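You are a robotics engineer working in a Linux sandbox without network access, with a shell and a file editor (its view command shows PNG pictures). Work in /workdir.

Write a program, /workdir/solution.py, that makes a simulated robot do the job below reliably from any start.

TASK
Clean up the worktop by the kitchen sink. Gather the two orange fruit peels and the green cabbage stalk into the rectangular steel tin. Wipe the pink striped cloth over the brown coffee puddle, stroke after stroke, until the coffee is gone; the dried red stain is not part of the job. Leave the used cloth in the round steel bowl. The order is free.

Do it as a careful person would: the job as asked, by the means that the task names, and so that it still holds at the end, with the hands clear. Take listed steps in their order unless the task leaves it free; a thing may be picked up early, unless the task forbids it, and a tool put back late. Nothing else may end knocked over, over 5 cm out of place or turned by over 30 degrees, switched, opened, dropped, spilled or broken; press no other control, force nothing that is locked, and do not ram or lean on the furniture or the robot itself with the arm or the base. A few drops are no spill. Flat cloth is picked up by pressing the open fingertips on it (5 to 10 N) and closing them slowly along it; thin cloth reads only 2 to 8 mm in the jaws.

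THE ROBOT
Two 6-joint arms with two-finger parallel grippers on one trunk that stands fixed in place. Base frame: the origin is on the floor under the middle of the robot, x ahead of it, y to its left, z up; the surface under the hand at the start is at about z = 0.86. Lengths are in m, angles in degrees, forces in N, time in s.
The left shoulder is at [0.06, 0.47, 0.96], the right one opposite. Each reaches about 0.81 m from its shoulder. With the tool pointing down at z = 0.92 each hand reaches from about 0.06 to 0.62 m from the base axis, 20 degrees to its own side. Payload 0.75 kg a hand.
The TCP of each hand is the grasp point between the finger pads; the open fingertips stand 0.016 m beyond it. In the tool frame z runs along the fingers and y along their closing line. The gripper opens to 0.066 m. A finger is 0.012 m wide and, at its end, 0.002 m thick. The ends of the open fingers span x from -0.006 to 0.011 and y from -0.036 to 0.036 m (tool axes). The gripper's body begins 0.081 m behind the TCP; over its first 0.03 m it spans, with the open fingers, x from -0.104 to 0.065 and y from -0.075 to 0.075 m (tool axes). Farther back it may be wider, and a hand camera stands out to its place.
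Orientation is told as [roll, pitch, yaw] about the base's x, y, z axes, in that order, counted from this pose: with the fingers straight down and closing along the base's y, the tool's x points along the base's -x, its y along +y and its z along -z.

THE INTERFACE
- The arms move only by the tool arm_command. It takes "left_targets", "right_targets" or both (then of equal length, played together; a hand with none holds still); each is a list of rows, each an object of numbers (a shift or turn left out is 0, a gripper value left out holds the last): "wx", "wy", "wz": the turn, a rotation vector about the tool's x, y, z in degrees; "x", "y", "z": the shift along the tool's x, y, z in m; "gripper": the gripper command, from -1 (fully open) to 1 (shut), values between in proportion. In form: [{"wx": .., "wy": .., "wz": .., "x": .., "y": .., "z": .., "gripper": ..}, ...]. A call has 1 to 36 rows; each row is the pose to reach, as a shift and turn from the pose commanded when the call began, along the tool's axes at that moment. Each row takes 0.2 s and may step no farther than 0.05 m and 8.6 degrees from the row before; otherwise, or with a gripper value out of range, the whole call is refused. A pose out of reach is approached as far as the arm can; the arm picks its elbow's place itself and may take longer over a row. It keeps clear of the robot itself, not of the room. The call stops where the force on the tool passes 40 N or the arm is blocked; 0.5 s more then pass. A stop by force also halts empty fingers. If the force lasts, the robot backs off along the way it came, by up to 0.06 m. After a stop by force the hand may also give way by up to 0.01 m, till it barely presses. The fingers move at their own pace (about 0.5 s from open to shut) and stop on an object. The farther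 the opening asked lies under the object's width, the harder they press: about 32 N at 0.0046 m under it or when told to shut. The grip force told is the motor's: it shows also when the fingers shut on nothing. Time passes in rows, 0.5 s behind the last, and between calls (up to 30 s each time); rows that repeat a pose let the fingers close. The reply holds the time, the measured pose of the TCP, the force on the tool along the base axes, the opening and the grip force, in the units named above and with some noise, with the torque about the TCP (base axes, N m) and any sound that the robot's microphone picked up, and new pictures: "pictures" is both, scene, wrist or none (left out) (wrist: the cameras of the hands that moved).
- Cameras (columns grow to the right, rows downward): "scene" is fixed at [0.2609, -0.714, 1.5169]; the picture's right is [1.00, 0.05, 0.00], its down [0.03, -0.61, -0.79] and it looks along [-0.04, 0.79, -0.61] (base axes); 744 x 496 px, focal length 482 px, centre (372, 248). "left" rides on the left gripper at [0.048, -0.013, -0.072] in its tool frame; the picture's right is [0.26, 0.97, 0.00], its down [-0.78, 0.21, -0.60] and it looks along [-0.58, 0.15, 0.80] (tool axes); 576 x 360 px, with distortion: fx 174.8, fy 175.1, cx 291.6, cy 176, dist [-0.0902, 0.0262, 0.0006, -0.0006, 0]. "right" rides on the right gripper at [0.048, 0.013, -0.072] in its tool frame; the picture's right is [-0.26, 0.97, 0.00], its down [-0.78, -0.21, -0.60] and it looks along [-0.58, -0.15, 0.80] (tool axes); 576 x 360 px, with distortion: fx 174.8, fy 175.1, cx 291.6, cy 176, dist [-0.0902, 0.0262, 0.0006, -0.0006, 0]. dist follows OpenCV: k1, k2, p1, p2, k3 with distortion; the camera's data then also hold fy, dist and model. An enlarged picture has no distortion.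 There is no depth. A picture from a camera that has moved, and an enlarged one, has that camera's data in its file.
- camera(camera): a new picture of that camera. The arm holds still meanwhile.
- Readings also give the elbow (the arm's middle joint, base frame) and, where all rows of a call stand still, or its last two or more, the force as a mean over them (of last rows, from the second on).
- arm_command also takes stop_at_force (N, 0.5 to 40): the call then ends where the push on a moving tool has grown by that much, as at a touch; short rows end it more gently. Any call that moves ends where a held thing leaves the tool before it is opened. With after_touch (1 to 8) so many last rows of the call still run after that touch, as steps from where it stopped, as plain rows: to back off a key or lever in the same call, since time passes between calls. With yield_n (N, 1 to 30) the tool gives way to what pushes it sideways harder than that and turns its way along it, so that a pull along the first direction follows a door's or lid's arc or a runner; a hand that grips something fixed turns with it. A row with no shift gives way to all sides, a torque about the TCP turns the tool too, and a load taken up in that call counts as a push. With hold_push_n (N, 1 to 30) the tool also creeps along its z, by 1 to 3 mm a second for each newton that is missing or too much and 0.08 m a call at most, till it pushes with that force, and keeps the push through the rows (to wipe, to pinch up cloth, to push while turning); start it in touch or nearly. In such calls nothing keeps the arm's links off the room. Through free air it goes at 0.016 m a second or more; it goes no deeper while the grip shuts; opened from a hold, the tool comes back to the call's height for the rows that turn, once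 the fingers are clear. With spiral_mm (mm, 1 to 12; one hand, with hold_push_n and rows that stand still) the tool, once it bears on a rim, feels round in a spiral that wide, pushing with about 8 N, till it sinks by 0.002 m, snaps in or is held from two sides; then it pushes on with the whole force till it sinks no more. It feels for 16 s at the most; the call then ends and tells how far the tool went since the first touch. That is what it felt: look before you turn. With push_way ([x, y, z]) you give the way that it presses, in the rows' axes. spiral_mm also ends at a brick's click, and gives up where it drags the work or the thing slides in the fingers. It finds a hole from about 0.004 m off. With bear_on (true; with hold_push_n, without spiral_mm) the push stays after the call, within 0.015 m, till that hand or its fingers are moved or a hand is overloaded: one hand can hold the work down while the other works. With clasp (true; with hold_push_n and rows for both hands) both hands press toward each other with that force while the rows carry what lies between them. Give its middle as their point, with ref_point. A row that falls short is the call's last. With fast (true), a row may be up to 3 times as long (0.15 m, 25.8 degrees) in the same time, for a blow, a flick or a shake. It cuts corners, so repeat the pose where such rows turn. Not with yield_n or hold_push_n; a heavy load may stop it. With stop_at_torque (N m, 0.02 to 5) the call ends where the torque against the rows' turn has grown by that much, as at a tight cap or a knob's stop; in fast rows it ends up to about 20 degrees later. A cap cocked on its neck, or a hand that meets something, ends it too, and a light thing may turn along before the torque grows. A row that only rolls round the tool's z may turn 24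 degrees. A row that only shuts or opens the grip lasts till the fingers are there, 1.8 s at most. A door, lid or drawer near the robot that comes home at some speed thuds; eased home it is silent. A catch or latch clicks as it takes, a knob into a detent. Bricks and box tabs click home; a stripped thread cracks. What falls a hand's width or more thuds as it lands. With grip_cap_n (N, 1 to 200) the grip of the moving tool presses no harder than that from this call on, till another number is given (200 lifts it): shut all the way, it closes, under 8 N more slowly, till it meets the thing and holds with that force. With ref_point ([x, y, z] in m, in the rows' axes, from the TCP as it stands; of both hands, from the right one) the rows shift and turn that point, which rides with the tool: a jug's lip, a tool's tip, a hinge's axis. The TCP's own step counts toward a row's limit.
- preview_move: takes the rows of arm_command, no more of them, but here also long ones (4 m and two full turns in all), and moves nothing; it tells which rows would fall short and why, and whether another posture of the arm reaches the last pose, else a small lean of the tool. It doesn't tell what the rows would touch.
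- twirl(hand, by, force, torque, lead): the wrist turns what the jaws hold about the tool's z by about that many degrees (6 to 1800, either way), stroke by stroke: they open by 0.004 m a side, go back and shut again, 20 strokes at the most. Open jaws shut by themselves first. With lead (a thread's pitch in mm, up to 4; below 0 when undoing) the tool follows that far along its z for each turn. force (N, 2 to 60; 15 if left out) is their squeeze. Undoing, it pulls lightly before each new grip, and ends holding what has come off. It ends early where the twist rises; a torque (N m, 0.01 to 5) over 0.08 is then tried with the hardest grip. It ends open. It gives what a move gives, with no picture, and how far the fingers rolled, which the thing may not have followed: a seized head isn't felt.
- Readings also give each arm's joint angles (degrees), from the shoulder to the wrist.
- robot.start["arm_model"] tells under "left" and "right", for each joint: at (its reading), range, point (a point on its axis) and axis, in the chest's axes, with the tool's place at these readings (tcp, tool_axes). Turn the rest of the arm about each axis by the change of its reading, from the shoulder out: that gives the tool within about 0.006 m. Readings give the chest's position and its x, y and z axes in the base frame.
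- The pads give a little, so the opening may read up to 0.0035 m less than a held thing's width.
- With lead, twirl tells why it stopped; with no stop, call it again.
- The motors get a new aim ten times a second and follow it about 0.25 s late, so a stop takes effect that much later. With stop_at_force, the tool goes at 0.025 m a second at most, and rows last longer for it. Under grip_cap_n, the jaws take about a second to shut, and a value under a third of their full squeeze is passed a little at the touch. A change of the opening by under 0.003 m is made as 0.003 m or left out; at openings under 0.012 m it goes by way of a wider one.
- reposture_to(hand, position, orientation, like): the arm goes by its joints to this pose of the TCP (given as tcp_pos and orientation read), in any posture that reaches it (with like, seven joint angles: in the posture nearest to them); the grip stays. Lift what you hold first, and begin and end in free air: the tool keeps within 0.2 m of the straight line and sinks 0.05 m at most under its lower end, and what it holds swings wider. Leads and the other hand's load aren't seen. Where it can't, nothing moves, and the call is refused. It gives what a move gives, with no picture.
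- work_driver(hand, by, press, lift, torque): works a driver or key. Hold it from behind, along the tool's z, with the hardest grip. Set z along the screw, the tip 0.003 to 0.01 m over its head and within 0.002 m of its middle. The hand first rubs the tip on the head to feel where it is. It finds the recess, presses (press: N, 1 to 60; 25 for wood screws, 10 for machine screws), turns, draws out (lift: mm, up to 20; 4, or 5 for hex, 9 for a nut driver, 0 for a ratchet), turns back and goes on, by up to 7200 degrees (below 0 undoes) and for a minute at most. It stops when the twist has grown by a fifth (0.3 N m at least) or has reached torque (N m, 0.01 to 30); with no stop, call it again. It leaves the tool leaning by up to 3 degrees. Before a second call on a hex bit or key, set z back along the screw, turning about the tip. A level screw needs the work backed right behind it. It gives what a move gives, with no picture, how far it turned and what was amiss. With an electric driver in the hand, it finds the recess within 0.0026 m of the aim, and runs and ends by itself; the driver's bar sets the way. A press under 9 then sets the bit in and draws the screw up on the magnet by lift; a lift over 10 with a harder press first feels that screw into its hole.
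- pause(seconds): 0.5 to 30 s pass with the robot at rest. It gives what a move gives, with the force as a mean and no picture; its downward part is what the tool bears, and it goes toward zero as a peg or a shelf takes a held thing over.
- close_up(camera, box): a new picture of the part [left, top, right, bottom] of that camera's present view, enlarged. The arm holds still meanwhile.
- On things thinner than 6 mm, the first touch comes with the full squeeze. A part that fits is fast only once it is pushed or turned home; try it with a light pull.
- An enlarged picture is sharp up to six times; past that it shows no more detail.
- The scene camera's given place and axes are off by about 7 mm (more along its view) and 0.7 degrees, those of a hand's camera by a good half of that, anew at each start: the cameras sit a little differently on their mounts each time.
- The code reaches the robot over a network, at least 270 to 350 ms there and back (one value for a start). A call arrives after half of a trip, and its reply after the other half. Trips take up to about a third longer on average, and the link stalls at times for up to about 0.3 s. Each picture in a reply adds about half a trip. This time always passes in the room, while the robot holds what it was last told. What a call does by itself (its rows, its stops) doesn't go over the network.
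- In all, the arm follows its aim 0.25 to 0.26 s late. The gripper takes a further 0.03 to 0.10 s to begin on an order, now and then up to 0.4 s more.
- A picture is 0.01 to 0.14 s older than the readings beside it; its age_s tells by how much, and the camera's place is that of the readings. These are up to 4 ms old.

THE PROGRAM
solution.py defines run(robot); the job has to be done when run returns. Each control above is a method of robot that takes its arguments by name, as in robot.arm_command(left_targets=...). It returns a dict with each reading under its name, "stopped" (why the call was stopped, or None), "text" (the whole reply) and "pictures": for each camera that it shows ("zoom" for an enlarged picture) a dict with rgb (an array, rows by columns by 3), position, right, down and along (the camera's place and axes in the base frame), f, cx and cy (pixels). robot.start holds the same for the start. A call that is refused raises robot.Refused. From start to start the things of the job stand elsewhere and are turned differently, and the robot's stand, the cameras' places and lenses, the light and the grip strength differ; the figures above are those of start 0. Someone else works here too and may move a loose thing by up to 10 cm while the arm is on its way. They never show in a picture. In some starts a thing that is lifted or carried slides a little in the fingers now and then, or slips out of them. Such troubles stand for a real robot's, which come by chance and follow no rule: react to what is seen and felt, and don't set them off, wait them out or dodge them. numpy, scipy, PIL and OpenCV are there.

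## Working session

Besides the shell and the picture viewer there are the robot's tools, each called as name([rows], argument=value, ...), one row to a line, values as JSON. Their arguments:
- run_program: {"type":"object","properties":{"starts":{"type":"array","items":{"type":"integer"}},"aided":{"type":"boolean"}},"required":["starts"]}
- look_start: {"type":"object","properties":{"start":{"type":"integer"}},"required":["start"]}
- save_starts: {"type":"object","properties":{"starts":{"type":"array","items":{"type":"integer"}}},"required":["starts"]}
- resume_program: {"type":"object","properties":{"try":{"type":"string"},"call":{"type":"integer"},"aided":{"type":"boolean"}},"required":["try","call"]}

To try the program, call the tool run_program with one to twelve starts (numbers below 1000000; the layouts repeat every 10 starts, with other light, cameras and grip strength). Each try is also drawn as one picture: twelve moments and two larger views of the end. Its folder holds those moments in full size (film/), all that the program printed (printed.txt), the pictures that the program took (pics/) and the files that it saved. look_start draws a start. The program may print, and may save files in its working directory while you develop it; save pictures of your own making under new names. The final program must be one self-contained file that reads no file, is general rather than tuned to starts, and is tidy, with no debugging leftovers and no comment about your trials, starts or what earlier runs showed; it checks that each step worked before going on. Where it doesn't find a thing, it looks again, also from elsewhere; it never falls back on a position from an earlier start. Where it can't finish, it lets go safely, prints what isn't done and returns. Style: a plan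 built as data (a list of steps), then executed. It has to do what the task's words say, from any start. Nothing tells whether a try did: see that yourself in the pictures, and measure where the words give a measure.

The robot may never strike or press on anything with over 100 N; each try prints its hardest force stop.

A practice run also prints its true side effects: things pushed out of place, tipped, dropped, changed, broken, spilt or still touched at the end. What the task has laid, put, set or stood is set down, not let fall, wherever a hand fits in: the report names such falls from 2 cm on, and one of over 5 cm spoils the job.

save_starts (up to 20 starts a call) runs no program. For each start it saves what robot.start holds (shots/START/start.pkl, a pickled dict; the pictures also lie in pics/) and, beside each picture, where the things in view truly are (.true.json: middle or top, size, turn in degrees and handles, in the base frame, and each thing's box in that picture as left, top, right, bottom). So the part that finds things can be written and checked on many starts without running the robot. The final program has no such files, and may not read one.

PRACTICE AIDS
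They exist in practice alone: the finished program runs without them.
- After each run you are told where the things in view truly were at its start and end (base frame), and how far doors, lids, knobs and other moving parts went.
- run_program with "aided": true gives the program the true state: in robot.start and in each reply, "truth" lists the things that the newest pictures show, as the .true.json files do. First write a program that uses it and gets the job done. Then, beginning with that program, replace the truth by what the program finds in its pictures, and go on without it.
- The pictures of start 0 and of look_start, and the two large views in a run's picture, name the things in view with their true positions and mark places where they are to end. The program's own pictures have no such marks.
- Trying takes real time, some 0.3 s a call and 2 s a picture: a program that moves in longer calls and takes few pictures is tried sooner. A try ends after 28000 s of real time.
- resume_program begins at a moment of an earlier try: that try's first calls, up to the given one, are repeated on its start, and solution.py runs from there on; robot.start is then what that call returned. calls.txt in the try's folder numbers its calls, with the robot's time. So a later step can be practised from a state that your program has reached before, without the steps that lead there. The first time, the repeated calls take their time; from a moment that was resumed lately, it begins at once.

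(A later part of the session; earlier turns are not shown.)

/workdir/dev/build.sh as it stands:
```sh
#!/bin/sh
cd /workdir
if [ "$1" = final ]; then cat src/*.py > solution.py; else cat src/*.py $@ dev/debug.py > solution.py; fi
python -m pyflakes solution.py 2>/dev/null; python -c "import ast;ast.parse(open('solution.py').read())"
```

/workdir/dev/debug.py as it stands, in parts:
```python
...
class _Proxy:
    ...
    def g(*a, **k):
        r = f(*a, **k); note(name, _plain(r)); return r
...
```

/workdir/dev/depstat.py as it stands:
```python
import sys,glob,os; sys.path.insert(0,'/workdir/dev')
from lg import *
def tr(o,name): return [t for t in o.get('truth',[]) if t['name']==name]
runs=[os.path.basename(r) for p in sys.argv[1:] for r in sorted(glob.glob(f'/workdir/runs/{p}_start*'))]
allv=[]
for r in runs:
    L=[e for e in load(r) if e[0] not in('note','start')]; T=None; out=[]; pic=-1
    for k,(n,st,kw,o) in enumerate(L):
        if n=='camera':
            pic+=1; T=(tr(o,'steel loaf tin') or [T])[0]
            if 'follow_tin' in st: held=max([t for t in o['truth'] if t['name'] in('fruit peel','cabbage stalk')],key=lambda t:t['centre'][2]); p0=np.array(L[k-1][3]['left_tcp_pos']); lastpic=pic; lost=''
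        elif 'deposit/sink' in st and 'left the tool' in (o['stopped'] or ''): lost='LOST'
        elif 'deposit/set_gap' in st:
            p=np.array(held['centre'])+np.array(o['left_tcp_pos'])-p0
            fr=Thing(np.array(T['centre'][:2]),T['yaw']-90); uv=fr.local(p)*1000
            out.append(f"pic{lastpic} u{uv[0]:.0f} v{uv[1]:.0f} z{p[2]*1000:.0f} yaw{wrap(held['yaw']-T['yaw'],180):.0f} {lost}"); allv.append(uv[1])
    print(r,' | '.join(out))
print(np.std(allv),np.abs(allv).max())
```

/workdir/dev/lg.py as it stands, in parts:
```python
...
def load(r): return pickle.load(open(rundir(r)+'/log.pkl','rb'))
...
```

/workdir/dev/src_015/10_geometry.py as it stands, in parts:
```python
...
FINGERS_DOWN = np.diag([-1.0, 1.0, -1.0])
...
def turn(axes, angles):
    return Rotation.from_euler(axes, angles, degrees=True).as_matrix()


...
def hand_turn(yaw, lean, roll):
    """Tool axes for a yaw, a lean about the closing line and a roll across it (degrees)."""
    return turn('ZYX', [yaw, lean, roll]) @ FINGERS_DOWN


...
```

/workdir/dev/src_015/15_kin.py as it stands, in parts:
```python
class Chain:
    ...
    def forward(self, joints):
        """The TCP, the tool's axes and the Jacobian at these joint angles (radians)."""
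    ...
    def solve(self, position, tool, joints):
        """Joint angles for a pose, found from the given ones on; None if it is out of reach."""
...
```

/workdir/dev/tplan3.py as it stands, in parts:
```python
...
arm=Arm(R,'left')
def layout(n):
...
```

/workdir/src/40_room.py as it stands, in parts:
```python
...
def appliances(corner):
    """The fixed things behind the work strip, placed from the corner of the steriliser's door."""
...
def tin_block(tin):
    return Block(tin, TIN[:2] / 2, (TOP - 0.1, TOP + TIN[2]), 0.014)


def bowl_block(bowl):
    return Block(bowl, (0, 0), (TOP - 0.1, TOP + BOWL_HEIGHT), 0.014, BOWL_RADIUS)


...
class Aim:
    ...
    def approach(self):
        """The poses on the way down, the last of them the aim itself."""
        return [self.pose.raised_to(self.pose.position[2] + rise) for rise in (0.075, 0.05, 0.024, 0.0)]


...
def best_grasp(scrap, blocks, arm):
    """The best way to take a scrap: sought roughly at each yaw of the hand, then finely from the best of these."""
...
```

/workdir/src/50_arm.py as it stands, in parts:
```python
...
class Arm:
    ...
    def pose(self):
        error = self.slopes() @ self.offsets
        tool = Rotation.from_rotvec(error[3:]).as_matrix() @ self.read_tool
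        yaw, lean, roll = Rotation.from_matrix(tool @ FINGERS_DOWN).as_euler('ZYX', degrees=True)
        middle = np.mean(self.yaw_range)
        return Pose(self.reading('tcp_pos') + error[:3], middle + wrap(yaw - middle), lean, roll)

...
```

```bash
cd /workdir && python - <<'E'
import sys; sys.path.insert(0,'/workdir/dev')
from tplan3 import *
import lg
L=[e for e in lg.load('015_start51') if e[0] not in('note','start')]
for k in (59,61,68,70,73):
    o=L[k-1][3]; j=np.radians(o['left_joint angles'])[arm.chain.used]
    tcp,tool,_=arm.chain.forward(j); T=turn('xyz',o['left_orientation'])@FINGERS_DOWN
    s=arm.chain.solve(np.array(o['left_tcp_pos']),T,j+0.1)
    print(k,(tcp-o['left_tcp_pos']).round(4),np.degrees(j).round(0),None if s is None else np.degrees(s).round(0),T[:,2].round(3))
for a in ((84,-10,-7),(81,-7,-9),(-94,8,3)): print(hand_turn(*a)[:,2].round(3))
corner,S,tin,bowl=layout(1); g=best_grasp(S[2],appliances(corner)+[tin_block(tin),bowl_block(bowl)],arm); print(g.pose.position,g.approach()[0].position)
E
```

```text
59 [-0.0001 -0.0001  0.0003] [ 52.  59.  13.  -6. 112. -45.] [ 52.  58.  16.  -6. 110. -45.] [ 0.038  0.102 -0.994]
61 [ 0.0002 -0.0002  0.0007] [ 51.  55.  36.  -5.  94. -45.] [ 51.  55.  36.  -5.  94. -45.] [ 0.013  0.125 -0.992]
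68 [0.0002 0.0002 0.0001] [ 53.  57.  18. -10. 107. 132.] [ 53.  57.  18. -10. 107. 132.] [ 0.106  0.135 -0.985]
70 [-0.0001 -0.0001  0.0003] [ 53.  56.  33. -10.  95. 134.] [ 52.  56.  34. -10.  95. 134.] [ 0.083  0.167 -0.982]
73 [0.     0.0001 0.0002] [ 52.  49.  42.  -9.  90. 135.] [ 52.  49.  42.  -9.  91. 135.] [ 0.104  0.127 -0.986]
[ 0.139  0.159 -0.977]
[ 0.173  0.094 -0.98 ]
[ 0.062  0.135 -0.989]
[0.4348969  0.04976723 0.88097406] [0.42194567 0.04275877 0.95597406]
```

```bash
cd /workdir && dev/build.sh
```

```text
(no output)
```

run_program(starts=[61,62,63,64,65,66,67,68,69,60], aided=true)

```text
start 61: the program ran to its end; ended at 319 s after 138 calls; force stops 0; side effects: none; picture: runs/016_start61/film.png
truly, at the start (base frame, m): fruit peel middle [0.329, 0.049, 0.867], turned -90.0 degrees; steel loaf tin middle [0.394, 0.256, 0.89], turned -25.0 degrees; cabbage stalk middle [0.391, 0.057, 0.867], turned 88.0 degrees; fruit peel middle [0.439, 0.049, 0.867], turned -90.0 degrees; dish cloth middle [0.403, -0.253, 0.861], its own corners [[0.329, -0.173, 0.861], [0.324, -0.322, 0.862], [0.474, -0.33, 0.861], [0.478, -0.18, 0.862]], 100% lying open; scrap bowl middle [0.39, -0.08, 0.88], turned -90.0 degrees; UV steriliser start button middle [0.524, 0.11, 1.175], slid to -0.0 (shut 0.0, open 0.002); steriliser door middle [0.516, 0.226, 1.009], turned to 0.0 degrees (shut 0.0, open 100.0); food waste dryer start button middle [0.518, -0.28, 1.03], slid to -0.0 (shut 0.0, open 0.002); dishwasher program dial middle [0.306, -0.148, 0.737], turned to 0.0 degrees (shut 0.0, open 240.0); food waste dryer lid middle [0.648, -0.22, 1.124], turned to -0.0 degrees (shut 0.0, open 95.0); UV steriliser middle [0.665, 0.23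, 1.035], turned -90.0 degrees; food waste dryer middle [0.65, -0.22, 0.97], turned -90.0 degrees
truly, at the end (base frame, m): fruit peel middle [0.38, 0.229, 0.871], turned -29.0 degrees; steel loaf tin middle [0.394, 0.256, 0.89], turned -25.0 degrees; cabbage stalk middle [0.401, 0.268, 0.871], turned -26.0 degrees; fruit peel middle [0.39, 0.245, 0.885], turned 154.0 degrees; dish cloth middle [0.383, -0.077, 0.88], its own corners [[0.386, -0.011, 0.873], [0.357, -0.095, 0.869], [0.403, -0.14, 0.867], [0.417, -0.024, 0.867]], 31% lying open; scrap bowl middle [0.39, -0.08, 0.88], turned -90.0 degrees; food waste dryer start button middle [0.518, -0.28, 1.03], slid to -0.0 (shut 0.0, open 0.002); steriliser door middle [0.516, 0.226, 1.009], turned to 0.0 degrees (shut 0.0, open 100.0); UV steriliser start button middle [0.524, 0.11, 1.175], slid to -0.0 (shut 0.0, open 0.002); dial middle [0.48, 0.53, 0.908], turned to 0.0 degrees (shut 0.0, open 355.0); kitchen timer middle [0.48, 0.53, 0.877], turned -90.0 degrees; food waste dryer lid middle [0.648, -0.22, 1.124], turned to -0.0 degrees (shut 0.0, open 95.0); gas hob front left knob middle [0.415, 0.625, 0.88], turned to 0.0 degrees (shut 0.0, open 160.0); UV steriliser middle [0.665, 0.23, 1.035], turned -90.0 degrees; food waste dryer middle [0.65, -0.22, 0.97], turned -90.0 degrees; dishwasher program dial middle [0.306, -0.148, 0.737], turned to 0.0 degrees (shut 0.0, open 240.0)
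truly, parts that move: UV steriliser start button slides from 0 (shut) to 2 (open) mm: -0 at the start, -0 to -0 on the way, -0 at the end; steriliser door turns from 0 (shut) to 100 (open) degrees: 0 at the start, 0 to 0 on the way, 0 at the end; food waste dryer start button slides from 0 (shut) to 2 (open) mm: -0 at the start, -0 to -0 on the way, -0 at the end; dishwasher program dial turns from 0 (shut) to 240 (open) degrees: 0 at the start, 0 to 0 on the way, 0 at the end; food waste dryer lid turns from 0 (shut) to 95 (open) degrees: -0 at the start, -0 to -0 on the way, -0 at the end; dishwasher start button slides from 0 (shut) to 2 (open) mm: -0 at the start, -0 to -0 on the way, -0 at the end; dial turns from 0 (shut) to 355 (open) degrees: 0 at the start, 0 to 0 on the way, 0 at the end; cutlery drawer slides from 0 (shut) to 390 (open) mm: 0 at the start, 0 to 0 on the way, 0 at the end
All done.
cpu 27 s

start 62: the program ran to its end; ended at 340 s after 149 calls; force stops 0; side effects: none; picture: runs/016_start62/film.png
truly, at the start (base frame, m): fruit peel middle [0.279, 0.099, 0.867], turned -90.0 degrees; steel loaf tin middle [0.341, 0.222, 0.89], turned -86.0 degrees; cabbage stalk middle [0.334, 0.104, 0.867], turned -90.0 degrees; fruit peel middle [0.402, 0.091, 0.867], turned 30.0 degrees; dish cloth middle [0.353, -0.203, 0.861], its own corners [[0.279, -0.123, 0.861], [0.274, -0.272, 0.862], [0.424, -0.28, 0.861], [0.428, -0.13, 0.862]], 100% lying open; scrap bowl middle [0.34, -0.03, 0.88], turned -90.0 degrees; food waste dryer start button middle [0.468, -0.23, 1.03], slid to -0.0 (shut 0.0, open 0.002); UV steriliser start button middle [0.474, 0.16, 1.175], slid to -0.0 (shut 0.0, open 0.002); steriliser door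 middle [0.466, 0.276, 1.009], turned to 0.0 degrees (shut 0.0, open 100.0); food waste dryer lid middle [0.598, -0.17, 1.124], turned to -0.0 degrees (shut 0.0, open 95.0); food waste dryer middle [0.6, -0.17, 0.97], turned -90.0 degrees; UV steriliser middle [0.615, 0.28, 1.035], turned -90.0 degrees; dishwasher program dial middle [0.256, -0.098, 0.737], turned to 0.0 degrees (shut 0.0, open 240.0)
truly, at the end (base frame, m): fruit peel middle [0.29, 0.216, 0.871], turned -92.0 degrees; steel loaf tin middle [0.338, 0.222, 0.89], turned -87.0 degrees; cabbage stalk middle [0.37, 0.221, 0.871], turned -119.0 degrees; fruit peel middle [0.33, 0.218, 0.871], turned -93.0 degrees; dish cloth middle [0.328, -0.024, 0.879], its own corners [[0.302, 0.022, 0.867], [0.314, -0.047, 0.869], [0.339, -0.088, 0.868], [0.337, 0.031, 0.868]], 32% lying open; scrap bowl middle [0.34, -0.03, 0.88], turned -90.0 degrees; food waste dryer start button middle [0.468, -0.23, 1.03], slid to -0.0 (shut 0.0, open 0.002); steriliser door middle [0.466, 0.276, 1.009], turned to 0.0 degrees (shut 0.0, open 100.0); dial middle [0.43, 0.58, 0.908], turned to 0.0 degrees (shut 0.0, open 355.0); UV steriliser start button middle [0.474, 0.16, 1.175], slid to -0.0 (shut 0.0, open 0.002); kitchen timer middle [0.43, 0.58, 0.877], turned -90.0 degrees; food waste dryer lid middle [0.598, -0.17, 1.124], turned to -0.0 degrees (shut 0.0, open 95.0); gas hob front left knob middle [0.365, 0.675, 0.88], turned to 0.0 degrees (shut 0.0, open 160.0); UV steriliser middle [0.615, 0.28, 1.035], turned -90.0 degrees; food waste dryer middle [0.6, -0.17, 0.97], turned -90.0 degrees; gas hob back left knob middle [0.485, 0.675, 0.88], turned to 0.0 degrees (shut 0.0, open 160.0)
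truly, parts that move: food waste dryer start button slides from 0 (shut) to 2 (open) mm: -0 at the start, -0 to -0 on the way, -0 at the end; UV steriliser start button slides from 0 (shut) to 2 (open) mm: -0 at the start, -0 to -0 on the way, -0 at the end; steriliser door turns from 0 (shut) to 100 (open) degrees: 0 at the start, 0 to 0 on the way, 0 at the end; food waste dryer lid turns from 0 (shut) to 95 (open) degrees: -0 at the start, -0 to -0 on the way, -0 at the end; dishwasher program dial turns from 0 (shut) to 240 (open) degrees: 0 at the start, 0 to 0 on the way, 0 at the end; dishwasher start button slides from 0 (shut) to 2 (open) mm: -0 at the start, -0 to -0 on the way, -0 at the end; cutlery drawer slides from 0 (shut) to 390 (open) mm: 0 at the start, 0 to 0 on the way, 0 at the end; utensil drawer slides from 0 (shut) to 390 (open) mm: 0 at the start, 0 to 0 on the way, 0 at the end
All done.
cpu 21 s

start 63: the program ran to its end; ended at 333 s after 148 calls; force stops 0; side effects: none; picture: runs/016_start63/film.png
truly, at the start (base frame, m): fruit peel middle [0.326, 0.056, 0.867], turned 122.0 degrees; steel loaf tin middle [0.398, 0.211, 0.89], turned -34.0 degrees; cabbage stalk middle [0.384, 0.054, 0.867], turned -90.0 degrees; fruit peel middle [0.458, 0.062, 0.867], turned -85.0 degrees; dish cloth middle [0.403, -0.253, 0.861], its own corners [[0.329, -0.173, 0.861], [0.324, -0.322, 0.862], [0.474, -0.33, 0.861], [0.478, -0.18, 0.862]], 100% lying open; scrap bowl middle [0.421, -0.086, 0.88], turned 1.0 degrees; UV steriliser start button middle [0.524, 0.11, 1.175], slid to -0.0 (shut 0.0, open 0.002); steriliser door middle [0.516, 0.226, 1.009], turned to 0.0 degrees (shut 0.0, open 100.0); food waste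 dryer start button middle [0.518, -0.28, 1.03], slid to -0.0 (shut 0.0, open 0.002); dishwasher program dial middle [0.306, -0.148, 0.737], turned to 0.0 degrees (shut 0.0, open 240.0); food waste dryer lid middle [0.648, -0.22, 1.124], turned to -0.0 degrees (shut 0.0, open 95.0); food waste dryer middle [0.65, -0.22, 0.97], turned -90.0 degrees; UV steriliser middle [0.665, 0.23, 1.035], turned -90.0 degrees
truly, at the end (base frame, m): fruit peel middle [0.376, 0.186, 0.871], turned 142.0 degrees; steel loaf tin middle [0.398, 0.211, 0.89], turned -34.0 degrees; cabbage stalk middle [0.402, 0.219, 0.871], turned -35.0 degrees; fruit peel middle [0.479, 0.041, 0.867], turned -44.0 degrees; dish cloth middle [0.41, -0.078, 0.877], its own corners [[0.377, -0.034, 0.873], [0.38, -0.119, 0.868], [0.429, -0.136, 0.868], [0.403, -0.022, 0.871]], 31% lying open; scrap bowl middle [0.421, -0.086, 0.88], turned 1.0 degrees; food waste dryer start button middle [0.518, -0.28, 1.03], slid to -0.0 (shut 0.0, open 0.002); steriliser door middle [0.516, 0.226, 1.009], turned to 0.0 degrees (shut 0.0, open 100.0); UV steriliser start button middle [0.524, 0.11, 1.175], slid to -0.0 (shut 0.0, open 0.002); dial middle [0.48, 0.53, 0.908], turned to 0.0 degrees (shut 0.0, open 355.0); food waste dryer lid middle [0.648, -0.22, 1.124], turned to -0.0 degrees (shut 0.0, open 95.0); kitchen timer middle [0.48, 0.53, 0.877], turned -90.0 degrees; pepper mill middle [0.6, 0.5, 0.95], turned -90.0 degrees; UV steriliser middle [0.665, 0.23, 1.035], turned -90.0 degrees; food waste dryer middle [0.65, -0.22, 0.97], turned -90.0 degrees; gas hob front left knob middle [0.415, 0.625, 0.88], turned to 0.0 degrees (shut 0.0, open 160.0)
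truly, parts that move: UV steriliser start button slides from 0 (shut) to 2 (open) mm: -0 at the start, -0 to -0 on the way, -0 at the end; steriliser door turns from 0 (shut) to 100 (open) degrees: 0 at the start, 0 to 0 on the way, 0 at the end; food waste dryer start button slides from 0 (shut) to 2 (open) mm: -0 at the start, -0 to -0 on the way, -0 at the end; dishwasher program dial turns from 0 (shut) to 240 (open) degrees: 0 at the start, 0 to 0 on the way, 0 at the end; food waste dryer lid turns from 0 (shut) to 95 (open) degrees: -0 at the start, -0 to -0 on the way, -0 at the end; dishwasher start button slides from 0 (shut) to 2 (open) mm: -0 at the start, -0 to -0 on the way, -0 at the end; dial turns from 0 (shut) to 355 (open) degrees: 0 at the start, 0 to 0 on the way, 0 at the end; cutlery drawer slides from 0 (shut) to 390 (open) mm: 0 at the start, 0 to 0 on the way, 0 at the end
gather the third scrap: the scrap is no longer where it was
gather the third scrap: the scrap is no longer where it was
gather the third scrap: the scrap is no longer where it was
gather the third scrap: the scrap is no longer where it was
gather the third scrap: the scrap is no longer where it was
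Not done: gather the third scrap; make sure that no scrap is left
cpu 43 s

start 64: the program ran to its end; ended at 299 s after 134 calls; force stops 0; side effects: none; picture: runs/016_start64/film.png
truly, at the start (base frame, m): fruit peel middle [0.27, 0.118, 0.867], turned -103.0 degrees; steel loaf tin middle [0.351, 0.287, 0.89], turned 119.0 degrees; cabbage stalk middle [0.334, 0.104, 0.867], turned -90.0 degrees; fruit peel middle [0.42, 0.122, 0.867], turned -114.0 degrees; dish cloth middle [0.353, -0.203, 0.861], its own corners [[0.279, -0.123, 0.861], [0.274, -0.272, 0.862], [0.424, -0.28, 0.861], [0.428, -0.13, 0.862]], 100% lying open; scrap bowl middle [0.337, -0.038, 0.88], turned 179.0 degrees; food waste dryer start button middle [0.468, -0.23, 1.03], slid to -0.0 (shut 0.0, open 0.002); UV steriliser start button middle [0.474, 0.16, 1.175], slid to -0.0 (shut 0.0, open 0.002); steriliser door middle [0.466, 0.276, 1.009], turned to 0.0 degrees (shut 0.0, open 100.0); food waste dryer lid middle [0.598, -0.17, 1.124], turned to -0.0 degrees (shut 0.0, open 95.0); food waste dryer middle [0.6, -0.17, 0.97], turned -90.0 degrees; dishwasher program dial middle [0.256, -0.098, 0.737], turned to 0.0 degrees (shut 0.0, open 240.0); UV steriliser middle [0.615, 0.28, 1.035], turned -90.0 degrees
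truly, at the end (base frame, m): fruit peel middle [0.321, 0.272, 0.871], turned -67.0 degrees; steel loaf tin middle [0.351, 0.287, 0.89], turned 119.0 degrees; cabbage stalk middle [0.378, 0.299, 0.871], turned -63.0 degrees; fruit peel middle [0.347, 0.29, 0.871], turned 111.0 degrees; dish cloth middle [0.327, -0.027, 0.879], its own corners [[0.321, 0.017, 0.867], [0.312, -0.045, 0.874], [0.335, -0.1, 0.867], [0.383, -0.002, 0.869]], 42% lying open; scrap bowl middle [0.337, -0.038, 0.88], turned 179.0 degrees; food waste dryer start button middle [0.468, -0.23, 1.03], slid to -0.0 (shut 0.0, open 0.002); steriliser door middle [0.466, 0.276, 1.009], turned to 0.0 degrees (shut 0.0, open 100.0); dial middle [0.43, 0.58, 0.908], turned to 0.0 degrees (shut 0.0, open 355.0); UV steriliser start button middle [0.474, 0.16, 1.175], slid to -0.0 (shut 0.0, open 0.002); kitchen timer middle [0.43, 0.58, 0.877], turned -90.0 degrees; food waste dryer lid middle [0.598, -0.17, 1.124], turned to -0.0 degrees (shut 0.0, open 95.0); pepper mill middle [0.55, 0.55, 0.95], turned -90.0 degrees; gas hob front left knob middle [0.365, 0.675, 0.88], turned to 0.0 degrees (shut 0.0, open 160.0); food waste dryer middle [0.6, -0.17, 0.97], turned -90.0 degrees; UV steriliser middle [0.615, 0.28, 1.035], turned -90.0 degrees
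truly, parts that move: food waste dryer start button slides from 0 (shut) to 2 (open) mm: -0 at the start, -0 to -0 on the way, -0 at the end; UV steriliser start button slides from 0 (shut) to 2 (open) mm: -0 at the start, -0 to -0 on the way, -0 at the end; steriliser door turns from 0 (shut) to 100 (open) degrees: 0 at the start, 0 to 0 on the way, 0 at the end; food waste dryer lid turns from 0 (shut) to 95 (open) degrees: -0 at the start, -0 to -0 on the way, -0 at the end; dishwasher program dial turns from 0 (shut) to 240 (open) degrees: 0 at the start, 0 to 0 on the way, 0 at the end; dial turns from 0 (shut) to 355 (open) degrees: 0 at the start, 0 to 0 on the way, 0 at the end; cutlery drawer slides from 0 (shut) to 390 (open) mm: 0 at the start, 0 to 0 on the way, 0 at the end; utensil drawer slides from 0 (shut) to 390 (open) mm: 0 at the start, 0 to 0 on the way, 0 at the end
All done.
cpu 19 s

start 65: the program ran to its end; ended at 293 s after 138 calls; force stops 0; side effects: none; picture: runs/016_start65/film.png
truly, at the start (base frame, m): fruit peel middle [0.229, 0.099, 0.867], turned -90.0 degrees; steel loaf tin middle [0.27, 0.185, 0.89], turned -91.0 degrees; cabbage stalk middle [0.284, 0.104, 0.867], turned -90.0 degrees; fruit peel middle [0.352, 0.099, 0.867], turned -90.0 degrees; dish cloth middle [0.303, -0.203, 0.861], its own corners [[0.229, -0.123, 0.861], [0.224, -0.272, 0.862], [0.374, -0.28, 0.861], [0.378, -0.13, 0.862]], 100% lying open; scrap bowl middle [0.29, -0.03, 0.88], turned -90.0 degrees; UV steriliser start button middle [0.424, 0.16, 1.175], slid to -0.0 (shut 0.0, open 0.002); food waste dryer start button middle [0.418, -0.23, 1.03], slid to -0.0 (shut 0.0, open 0.002); steriliser door middle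 [0.416, 0.276, 1.009], turned to 0.0 degrees (shut 0.0, open 100.0); food waste dryer lid middle [0.548, -0.17, 1.124], turned to -0.0 degrees (shut 0.0, open 95.0); food waste dryer middle [0.55, -0.17, 0.97], turned -90.0 degrees; UV steriliser middle [0.565, 0.28, 1.035], turned -90.0 degrees; dishwasher program dial middle [0.206, -0.098, 0.737], turned to 0.0 degrees (shut 0.0, open 240.0); dishwasher power button middle [0.215, -0.041, 0.731], slid to -0.0 (shut 0.0, open 0.002)
truly, at the end (base frame, m): fruit peel middle [0.229, 0.183, 0.871], turned -89.0 degrees; steel loaf tin middle [0.269, 0.185, 0.89], turned -91.0 degrees; cabbage stalk middle [0.291, 0.184, 0.871], turned -92.0 degrees; fruit peel middle [0.265, 0.181, 0.879], turned -90.0 degrees; dish cloth middle [0.276, -0.024, 0.877], its own corners [[0.255, 0.023, 0.867], [0.236, -0.05, 0.87], [0.272, -0.084, 0.87], [0.295, 0.033, 0.867]], 33% lying open; scrap bowl middle [0.29, -0.03, 0.88], turned -90.0 degrees; food waste dryer start button middle [0.418, -0.23, 1.03], slid to -0.0 (shut 0.0, open 0.002); steriliser door middle [0.416, 0.276, 1.009], turned to 0.0 degrees (shut 0.0, open 100.0); dial middle [0.38, 0.58, 0.908], turned to 0.0 degrees (shut 0.0, open 355.0); UV steriliser start button middle [0.424, 0.16, 1.175], slid to -0.0 (shut 0.0, open 0.002); kitchen timer middle [0.38, 0.58, 0.877], turned -90.0 degrees; food waste dryer lid middle [0.548, -0.17, 1.124], turned to -0.0 degrees (shut 0.0, open 95.0); gas hob front left knob middle [0.315, 0.675, 0.88], turned to 0.0 degrees (shut 0.0, open 160.0); UV steriliser middle [0.565, 0.28, 1.035], turned -90.0 degrees; food waste dryer middle [0.55, -0.17, 0.97], turned -90.0 degrees; dishwasher start button middle [0.215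, -0.376, 0.731], slid to -0.0 (shut 0.0, open 0.002)
truly, parts that move: UV steriliser start button slides from 0 (shut) to 2 (open) mm: -0 at the start, -0 to -0 on the way, -0 at the end; food waste dryer start button slides from 0 (shut) to 2 (open) mm: -0 at the start, -0 to -0 on the way, -0 at the end; steriliser door turns from 0 (shut) to 100 (open) degrees: 0 at the start, 0 to 0 on the way, 0 at the end; food waste dryer lid turns from 0 (shut) to 95 (open) degrees: -0 at the start, -0 to -0 on the way, -0 at the end; dishwasher program dial turns from 0 (shut) to 240 (open) degrees: 0 at the start, 0 to 0 on the way, 0 at the end; dishwasher power button slides from 0 (shut) to 2 (open) mm: -0 at the start, -0 to -0 on the way, -0 at the end; dishwasher start button slides from 0 (shut) to 2 (open) mm: -0 at the start, -0 to -0 on the way, -0 at the end; dial turns from 0 (shut) to 355 (open) degrees: 0 at the start, 0 to 0 on the way, 0 at the end
All done.
cpu 17 s

start 66: the program ran to its end; ended at 317 s after 137 calls; force stops 0; side effects: none; picture: runs/016_start66/film.png
truly, at the start (base frame, m): fruit peel middle [0.279, 0.049, 0.867], turned -90.0 degrees; steel loaf tin middle [0.348, 0.246, 0.89], turned 41.0 degrees; cabbage stalk middle [0.334, 0.054, 0.867], turned -90.0 degrees; fruit peel middle [0.401, 0.043, 0.867], turned -31.0 degrees; dish cloth middle [0.353, -0.253, 0.861], its own corners [[0.279, -0.173, 0.861], [0.274, -0.322, 0.862], [0.424, -0.33, 0.861], [0.428, -0.18, 0.862]], 100% lying open; scrap bowl middle [0.359, -0.086, 0.88], turned -6.0 degrees; food waste dryer start button middle [0.468, -0.28, 1.03], slid to -0.0 (shut 0.0, open 0.002); UV steriliser start button middle [0.473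, 0.11, 1.175], slid to -0.0 (shut 0.0, open 0.002); steriliser door middle [0.466, 0.226, 1.009], turned to 0.0 degrees (shut 0.0, open 100.0); food waste dryer lid middle [0.598, -0.22, 1.124], turned to -0.0 degrees (shut 0.0, open 95.0); food waste dryer middle [0.6, -0.22, 0.97], turned -90.0 degrees; dishwasher program dial middle [0.256, -0.148, 0.737], turned to 0.0 degrees (shut 0.0, open 240.0); UV steriliser middle [0.615, 0.23, 1.035], turned -90.0 degrees; dishwasher power button middle [0.265, -0.09, 0.731], slid to -0.0 (shut 0.0, open 0.002)
truly, at the end (base frame, m): fruit peel middle [0.321, 0.283, 0.871], turned 46.0 degrees; steel loaf tin middle [0.347, 0.247, 0.89], turned 42.0 degrees; cabbage stalk middle [0.369, 0.224, 0.871], turned -140.0 degrees; fruit peel middle [0.347, 0.252, 0.871], turned 41.0 degrees; dish cloth middle [0.354, -0.078, 0.878], its own corners [[0.333, -0.026, 0.872], [0.321, -0.106, 0.868], [0.396, -0.126, 0.867], [0.367, -0.03, 0.868]], 29% lying open; scrap bowl middle [0.359, -0.086, 0.88], turned -6.0 degrees; food waste dryer start button middle [0.468, -0.28, 1.03], slid to -0.0 (shut 0.0, open 0.002); steriliser door middle [0.466, 0.226, 1.009], turned to 0.0 degrees (shut 0.0, open 100.0); dial middle [0.43, 0.53, 0.908], turned to 0.0 degrees (shut 0.0, open 355.0); UV steriliser start button middle [0.473, 0.11, 1.175], slid to -0.0 (shut 0.0, open 0.002); kitchen timer middle [0.43, 0.53, 0.877], turned -90.0 degrees; food waste dryer lid middle [0.598, -0.22, 1.124], turned to -0.0 degrees (shut 0.0, open 95.0); pepper mill middle [0.55, 0.5, 0.95], turned -90.0 degrees; gas hob front left knob middle [0.365, 0.625, 0.88], turned to 0.0 degrees (shut 0.0, open 160.0); UV steriliser middle [0.615, 0.23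, 1.035], turned -90.0 degrees; food waste dryer middle [0.6, -0.22, 0.97], turned -90.0 degrees
truly, parts that move: food waste dryer start button slides from 0 (shut) to 2 (open) mm: -0 at the start, -0 to -0 on the way, -0 at the end; UV steriliser start button slides from 0 (shut) to 2 (open) mm: -0 at the start, -0 to -0 on the way, -0 at the end; steriliser door turns from 0 (shut) to 100 (open) degrees: 0 at the start, 0 to 0 on the way, 0 at the end; food waste dryer lid turns from 0 (shut) to 95 (open) degrees: -0 at the start, -0 to -0 on the way, -0 at the end; dishwasher program dial turns from 0 (shut) to 240 (open) degrees: 0 at the start, 0 to 0 on the way, 0 at the end; dishwasher power button slides from 0 (shut) to 2 (open) mm: -0 at the start, -0 to -0 on the way, -0 at the end; dishwasher start button slides from 0 (shut) to 2 (open) mm: -0 at the start, -0 to -0 on the way, -0 at the end; cutlery drawer slides from 0 (shut) to 390 (open) mm: 0 at the start, 0 to 0 on the way, 0 at the end
All done.
cpu 20 s

start 67: the program ran to its end; ended at 306 s after 131 calls; force stops 0; side effects: none; picture: runs/016_start67/film.png
truly, at the start (base frame, m): fruit peel middle [0.276, 0.143, 0.867], turned -136.0 degrees; steel loaf tin middle [0.308, 0.278, 0.89], turned 27.0 degrees; cabbage stalk middle [0.284, 0.054, 0.867], turned -90.0 degrees; fruit peel middle [0.348, 0.074, 0.867], turned -21.0 degrees; dish cloth middle [0.303, -0.253, 0.861], its own corners [[0.229, -0.173, 0.861], [0.224, -0.322, 0.862], [0.374, -0.33, 0.861], [0.378, -0.18, 0.862]], 100% lying open; scrap bowl middle [0.29, -0.08, 0.88], turned -90.0 degrees; UV steriliser start button middle [0.424, 0.11, 1.175], slid to -0.0 (shut 0.0, open 0.002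); food waste dryer start button middle [0.418, -0.28, 1.03], slid to -0.0 (shut 0.0, open 0.002); steriliser door middle [0.416, 0.226, 1.009], turned to 0.0 degrees (shut 0.0, open 100.0); food waste dryer lid middle [0.548, -0.22, 1.124], turned to -0.0 degrees (shut 0.0, open 95.0); food waste dryer middle [0.55, -0.22, 0.97], turned -90.0 degrees; UV steriliser middle [0.565, 0.23, 1.035], turned -90.0 degrees; dishwasher program dial middle [0.206, -0.148, 0.737], turned to 0.0 degrees (shut 0.0, open 240.0)
truly, at the end (base frame, m): fruit peel middle [0.291, 0.316, 0.871], turned 21.0 degrees; steel loaf tin middle [0.308, 0.278, 0.89], turned 27.0 degrees; cabbage stalk middle [0.323, 0.248, 0.871], turned -156.0 degrees; fruit peel middle [0.302, 0.266, 0.887], turned -115.0 degrees; dish cloth middle [0.281, -0.073, 0.879], its own corners [[0.232, -0.041, 0.895], [0.242, -0.088, 0.867], [0.32, -0.135, 0.867], [0.313, -0.022, 0.871]], 37% lying open; scrap bowl middle [0.29, -0.08, 0.88], turned -90.0 degrees; food waste dryer start button middle [0.418, -0.28, 1.03], slid to -0.0 (shut 0.0, open 0.002); steriliser door middle [0.416, 0.226, 1.009], turned to 0.0 degrees (shut 0.0, open 100.0); dial middle [0.38, 0.53, 0.908], turned to 0.0 degrees (shut 0.0, open 355.0); UV steriliser start button middle [0.424, 0.11, 1.175], slid to -0.0 (shut 0.0, open 0.002); kitchen timer middle [0.38, 0.53, 0.877], turned -90.0 degrees; food waste dryer lid middle [0.548, -0.22, 1.124], turned to -0.0 degrees (shut 0.0, open 95.0); gas hob front left knob middle [0.315, 0.625, 0.88], turned to 0.0 degrees (shut 0.0, open 160.0); food waste dryer middle [0.55, -0.22, 0.97], turned -90.0 degrees; UV steriliser middle [0.565, 0.23, 1.035], turned -90.0 degrees; dishwasher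 program dial middle [0.206, -0.148, 0.737], turned to 0.0 degrees (shut 0.0, open 240.0)
truly, parts that move: UV steriliser start button slides from 0 (shut) to 2 (open) mm: -0 at the start, -0 to -0 on the way, -0 at the end; food waste dryer start button slides from 0 (shut) to 2 (open) mm: -0 at the start, -0 to -0 on the way, -0 at the end; steriliser door turns from 0 (shut) to 100 (open) degrees: 0 at the start, 0 to 0 on the way, 0 at the end; food waste dryer lid turns from 0 (shut) to 95 (open) degrees: -0 at the start, -0 to -0 on the way, -0 at the end; dishwasher program dial turns from 0 (shut) to 240 (open) degrees: 0 at the start, 0 to 0 on the way, 0 at the end; dial turns from 0 (shut) to 355 (open) degrees: 0 at the start, 0 to 0 on the way, 0 at the end; cutlery drawer slides from 0 (shut) to 390 (open) mm: 0 at the start, 0 to 0 on the way, 0 at the end; utensil drawer slides from 0 (shut) to 390 (open) mm: 0 at the start, 0 to 0 on the way, 0 at the end
All done.
cpu 20 s

start 68: the program ran to its end; ended at 331 s after 137 calls; force stops 0; side effects: none; picture: runs/016_start68/film.png
truly, at the start (base frame, m): fruit peel middle [0.229, 0.049, 0.867], turned -90.0 degrees; steel loaf tin middle [0.304, 0.197, 0.89], turned 77.0 degrees; cabbage stalk middle [0.29, 0.066, 0.867], turned 15.0 degrees; fruit peel middle [0.376, 0.033, 0.867], turned 173.0 degrees; dish cloth middle [0.303, -0.253, 0.861], its own corners [[0.229, -0.173, 0.861], [0.224, -0.322, 0.862], [0.374, -0.33, 0.861], [0.378, -0.18, 0.862]], 100% lying open; scrap bowl middle [0.29, -0.08, 0.88], turned -90.0 degrees; food waste dryer start button middle [0.418, -0.28, 1.03], slid to -0.0 (shut 0.0, open 0.002); UV steriliser start button middle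 [0.424, 0.11, 1.175], slid to -0.0 (shut 0.0, open 0.002); steriliser door middle [0.416, 0.226, 1.009], turned to 0.0 degrees (shut 0.0, open 100.0); food waste dryer lid middle [0.548, -0.22, 1.124], turned to -0.0 degrees (shut 0.0, open 95.0); food waste dryer middle [0.55, -0.22, 0.97], turned -90.0 degrees; UV steriliser middle [0.565, 0.23, 1.035], turned -90.0 degrees
truly, at the end (base frame, m): fruit peel middle [0.27, 0.202, 0.871], turned -110.0 degrees; steel loaf tin middle [0.304, 0.197, 0.89], turned 77.0 degrees; fruit peel middle [0.301, 0.198, 0.885], turned -107.0 degrees; dish cloth middle [0.291, -0.075, 0.877], its own corners [[0.328, -0.028, 0.867], [0.265, -0.065, 0.867], [0.276, -0.139, 0.869], [0.3, -0.026, 0.868]], 29% lying open; scrap bowl middle [0.29, -0.08, 0.88], turned -90.0 degrees; food waste dryer start button middle [0.418, -0.28, 1.03], slid to -0.0 (shut 0.0, open 0.002); steriliser door middle [0.416, 0.226, 1.009], turned to 0.0 degrees (shut 0.0, open 100.0); dial middle [0.38, 0.53, 0.908], turned to 0.0 degrees (shut 0.0, open 355.0); UV steriliser start button middle [0.424, 0.11, 1.175], slid to -0.0 (shut 0.0, open 0.002); kitchen timer middle [0.38, 0.53, 0.877], turned -90.0 degrees; food waste dryer lid middle [0.548, -0.22, 1.124], turned to -0.0 degrees (shut 0.0, open 95.0); pepper mill middle [0.5, 0.5, 0.95], turned -90.0 degrees; gas hob front left knob middle [0.315, 0.625, 0.88], turned to 0.0 degrees (shut 0.0, open 160.0); food waste dryer middle [0.55, -0.22, 0.97], turned -90.0 degrees; UV steriliser middle [0.565, 0.23, 1.035], turned -90.0 degrees; gas hob back left knob middle [0.435, 0.625, 0.88], turned to 0.0 degrees (shut 0.0, open 160.0)
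truly, parts that move: food waste dryer start button slides from 0 (shut) to 2 (open) mm: -0 at the start, -0 to -0 on the way, -0 at the end; UV steriliser start button slides from 0 (shut) to 2 (open) mm: -0 at the start, -0 to -0 on the way, -0 at the end; steriliser door turns from 0 (shut) to 100 (open) degrees: 0 at the start, 0 to 0 on the way, 0 at the end; food waste dryer lid turns from 0 (shut) to 95 (open) degrees: -0 at the start, -0 to -0 on the way, -0 at the end; dishwasher program dial turns from 0 (shut) to 240 (open) degrees: 0 at the start, 0 to 0 on the way, 0 at the end; dial turns from 0 (shut) to 355 (open) degrees: 0 at the start, 0 to 0 on the way, 0 at the end; cutlery drawer slides from 0 (shut) to 390 (open) mm: 0 at the start, 0 to 0 on the way, 0 at the end; gas hob front left knob turns from 0 (shut) to 160 (open) degrees: 0 at the start, 0 to 0 on the way, 0 at the end
All done.
cpu 27 s

start 69: the program ran to its end; ended at 288 s after 133 calls; force stops 0; side effects: none; picture: runs/016_start69/film.png
truly, at the start (base frame, m): fruit peel middle [0.279, 0.149, 0.867], turned -90.0 degrees; steel loaf tin middle [0.375, 0.377, 0.89], turned 145.0 degrees; cabbage stalk middle [0.412, 0.243, 0.867], turned 48.0 degrees; fruit peel middle [0.302, 0.243, 0.867], turned 143.0 degrees; dish cloth middle [0.353, -0.153, 0.861], its own corners [[0.279, -0.073, 0.861], [0.274, -0.222, 0.862], [0.424, -0.23, 0.861], [0.428, -0.08, 0.862]], 100% lying open; scrap bowl middle [0.34, 0.02, 0.88], turned -90.0 degrees; UV steriliser start button middle [0.474, 0.21, 1.175], slid to -0.0 (shut 0.0, open 0.002); steriliser door middle [0.466, 0.326, 1.009], turned to 0.0 degrees (shut 0.0, open 100.0); food waste dryer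 start button middle [0.468, -0.18, 1.03], slid to -0.0 (shut 0.0, open 0.002); food waste dryer lid middle [0.598, -0.12, 1.124], turned to -0.0 degrees (shut 0.0, open 95.0); food waste dryer middle [0.6, -0.12, 0.97], turned -90.0 degrees; UV steriliser middle [0.615, 0.33, 1.035], turned -90.0 degrees; dishwasher program dial middle [0.256, -0.048, 0.737], turned to 0.0 degrees (shut 0.0, open 240.0)
truly, at the end (base frame, m): steel loaf tin middle [0.375, 0.377, 0.89], turned 145.0 degrees; cabbage stalk middle [0.381, 0.382, 0.871], turned -56.0 degrees; fruit peel middle [0.365, 0.353, 0.885], turned 156.0 degrees; dish cloth middle [0.336, 0.027, 0.877], its own corners [[0.306, 0.08, 0.873], [0.294, 0.003, 0.868], [0.347, -0.016, 0.869], [0.344, 0.076, 0.867]], 28% lying open; scrap bowl middle [0.34, 0.02, 0.88], turned -90.0 degrees; food waste dryer start button middle [0.468, -0.18, 1.03], slid to -0.0 (shut 0.0, open 0.002); steriliser door middle [0.466, 0.326, 1.009], turned to 0.0 degrees (shut 0.0, open 100.0); dial middle [0.43, 0.63, 0.908], turned to 0.0 degrees (shut 0.0, open 355.0); UV steriliser start button middle [0.474, 0.21, 1.175], slid to -0.0 (shut 0.0, open 0.002); kitchen timer middle [0.43, 0.63, 0.877], turned -90.0 degrees; food waste dryer lid middle [0.598, -0.12, 1.124], turned to -0.0 degrees (shut 0.0, open 95.0); pepper mill middle [0.55, 0.6, 0.95], turned -90.0 degrees; gas hob front left knob middle [0.365, 0.725, 0.88], turned to 0.0 degrees (shut 0.0, open 160.0); food waste dryer middle [0.6, -0.12, 0.97], turned -90.0 degrees; UV steriliser middle [0.615, 0.33, 1.035], turned -90.0 degrees; dishwasher program dial middle [0.256, -0.048, 0.737], turned to 0.0 degrees (shut 0.0, open 240.0)
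truly, parts that move: UV steriliser start button slides from 0 (shut) to 2 (open) mm: -0 at the start, -0 to -0 on the way, -0 at the end; steriliser door turns from 0 (shut) to 100 (open) degrees: 0 at the start, 0 to 0 on the way, 0 at the end; food waste dryer start button slides from 0 (shut) to 2 (open) mm: -0 at the start, -0 to -0 on the way, -0 at the end; food waste dryer lid turns from 0 (shut) to 95 (open) degrees: -0 at the start, -0 to -0 on the way, -0 at the end; dishwasher program dial turns from 0 (shut) to 240 (open) degrees: 0 at the start, 0 to 0 on the way, 0 at the end; cutlery drawer slides from 0 (shut) to 390 (open) mm: 0 at the start, 0 to 0 on the way, 0 at the end; utensil drawer slides from 0 (shut) to 390 (open) mm: 0 at the start, 0 to 0 on the way, 0 at the end; dial turns from 0 (shut) to 355 (open) degrees: 0 at the start, 0 to 0 on the way, 0 at the end
All done.
cpu 23 s

start 60: the program ran to its end; ended at 313 s after 137 calls; force stops 0; side effects: none; picture: runs/016_start60/film.png
truly, at the start (base frame, m): fruit peel middle [0.274, 0.105, 0.867], turned -106.0 degrees; steel loaf tin middle [0.374, 0.268, 0.89], turned 46.0 degrees; cabbage stalk middle [0.334, 0.104, 0.867], turned -90.0 degrees; fruit peel middle [0.403, 0.114, 0.867], turned -63.0 degrees; dish cloth middle [0.353, -0.203, 0.861], its own corners [[0.279, -0.123, 0.861], [0.274, -0.272, 0.862], [0.424, -0.28, 0.861], [0.428, -0.13, 0.862]], 100% lying open; scrap bowl middle [0.34, -0.03, 0.88], turned -90.0 degrees; UV steriliser start button middle [0.474, 0.16, 1.175], slid to -0.0 (shut 0.0, open 0.002); steriliser door middle [0.466, 0.276, 1.009], turned to 0.0 degrees (shut 0.0, open 100.0); food waste dryer start button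 middle [0.468, -0.23, 1.03], slid to -0.0 (shut 0.0, open 0.002); UV steriliser middle [0.615, 0.28, 1.035], turned -90.0 degrees; food waste dryer lid middle [0.598, -0.17, 1.124], turned to -0.0 degrees (shut 0.0, open 95.0); dishwasher program dial middle [0.256, -0.098, 0.737], turned to 0.0 degrees (shut 0.0, open 240.0); food waste dryer middle [0.6, -0.17, 0.97], turned -90.0 degrees; dishwasher power button middle [0.265, -0.041, 0.731], slid to -0.0 (shut 0.0, open 0.002); dishwasher start button middle [0.265, -0.376, 0.731], slid to -0.0 (shut 0.0, open 0.002)
truly, at the end (base frame, m): fruit peel middle [0.347, 0.297, 0.871], turned -138.0 degrees; steel loaf tin middle [0.374, 0.268, 0.89], turned 46.0 degrees; cabbage stalk middle [0.378, 0.267, 0.871], turned -138.0 degrees; fruit peel middle [0.371, 0.269, 0.885], turned -136.0 degrees; dish cloth middle [0.343, -0.02, 0.879], its own corners [[0.313, 0.021, 0.869], [0.319, -0.008, 0.868], [0.374, -0.075, 0.867], [0.354, 0.03, 0.867]], 29% lying open; scrap bowl middle [0.34, -0.03, 0.88], turned -90.0 degrees; food waste dryer start button middle [0.468, -0.23, 1.03], slid to -0.0 (shut 0.0, open 0.002); steriliser door middle [0.466, 0.276, 1.009], turned to 0.0 degrees (shut 0.0, open 100.0); dial middle [0.43, 0.58, 0.908], turned to 0.0 degrees (shut 0.0, open 355.0); UV steriliser start button middle [0.474, 0.16, 1.175], slid to -0.0 (shut 0.0, open 0.002); kitchen timer middle [0.43, 0.58, 0.877], turned -90.0 degrees; food waste dryer lid middle [0.598, -0.17, 1.124], turned to -0.0 degrees (shut 0.0, open 95.0); gas hob front left knob middle [0.365, 0.675, 0.88], turned to 0.0 degrees (shut 0.0, open 160.0); food waste dryer middle [0.6, -0.17, 0.97], turned -90.0 degrees; UV steriliser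 middle [0.615, 0.28, 1.035], turned -90.0 degrees; dishwasher start button middle [0.265, -0.376, 0.731], slid to -0.0 (shut 0.0, open 0.002)
truly, parts that move: UV steriliser start button slides from 0 (shut) to 2 (open) mm: -0 at the start, -0 to -0 on the way, -0 at the end; steriliser door turns from 0 (shut) to 100 (open) degrees: 0 at the start, 0 to 0 on the way, 0 at the end; food waste dryer start button slides from 0 (shut) to 2 (open) mm: -0 at the start, -0 to -0 on the way, -0 at the end; food waste dryer lid turns from 0 (shut) to 95 (open) degrees: -0 at the start, -0 to -0 on the way, -0 at the end; dishwasher program dial turns from 0 (shut) to 240 (open) degrees: 0 at the start, 0 to 0 on the way, 0 at the end; dishwasher power button slides from 0 (shut) to 2 (open) mm: -0 at the start, -0 to -0 on the way, -0 at the end; dishwasher start button slides from 0 (shut) to 2 (open) mm: -0 at the start, -0 to -0 on the way, -0 at the end; dial turns from 0 (shut) to 355 (open) degrees: 0 at the start, 0 to 0 on the way, 0 at the end
All done.
cpu 19 s
```

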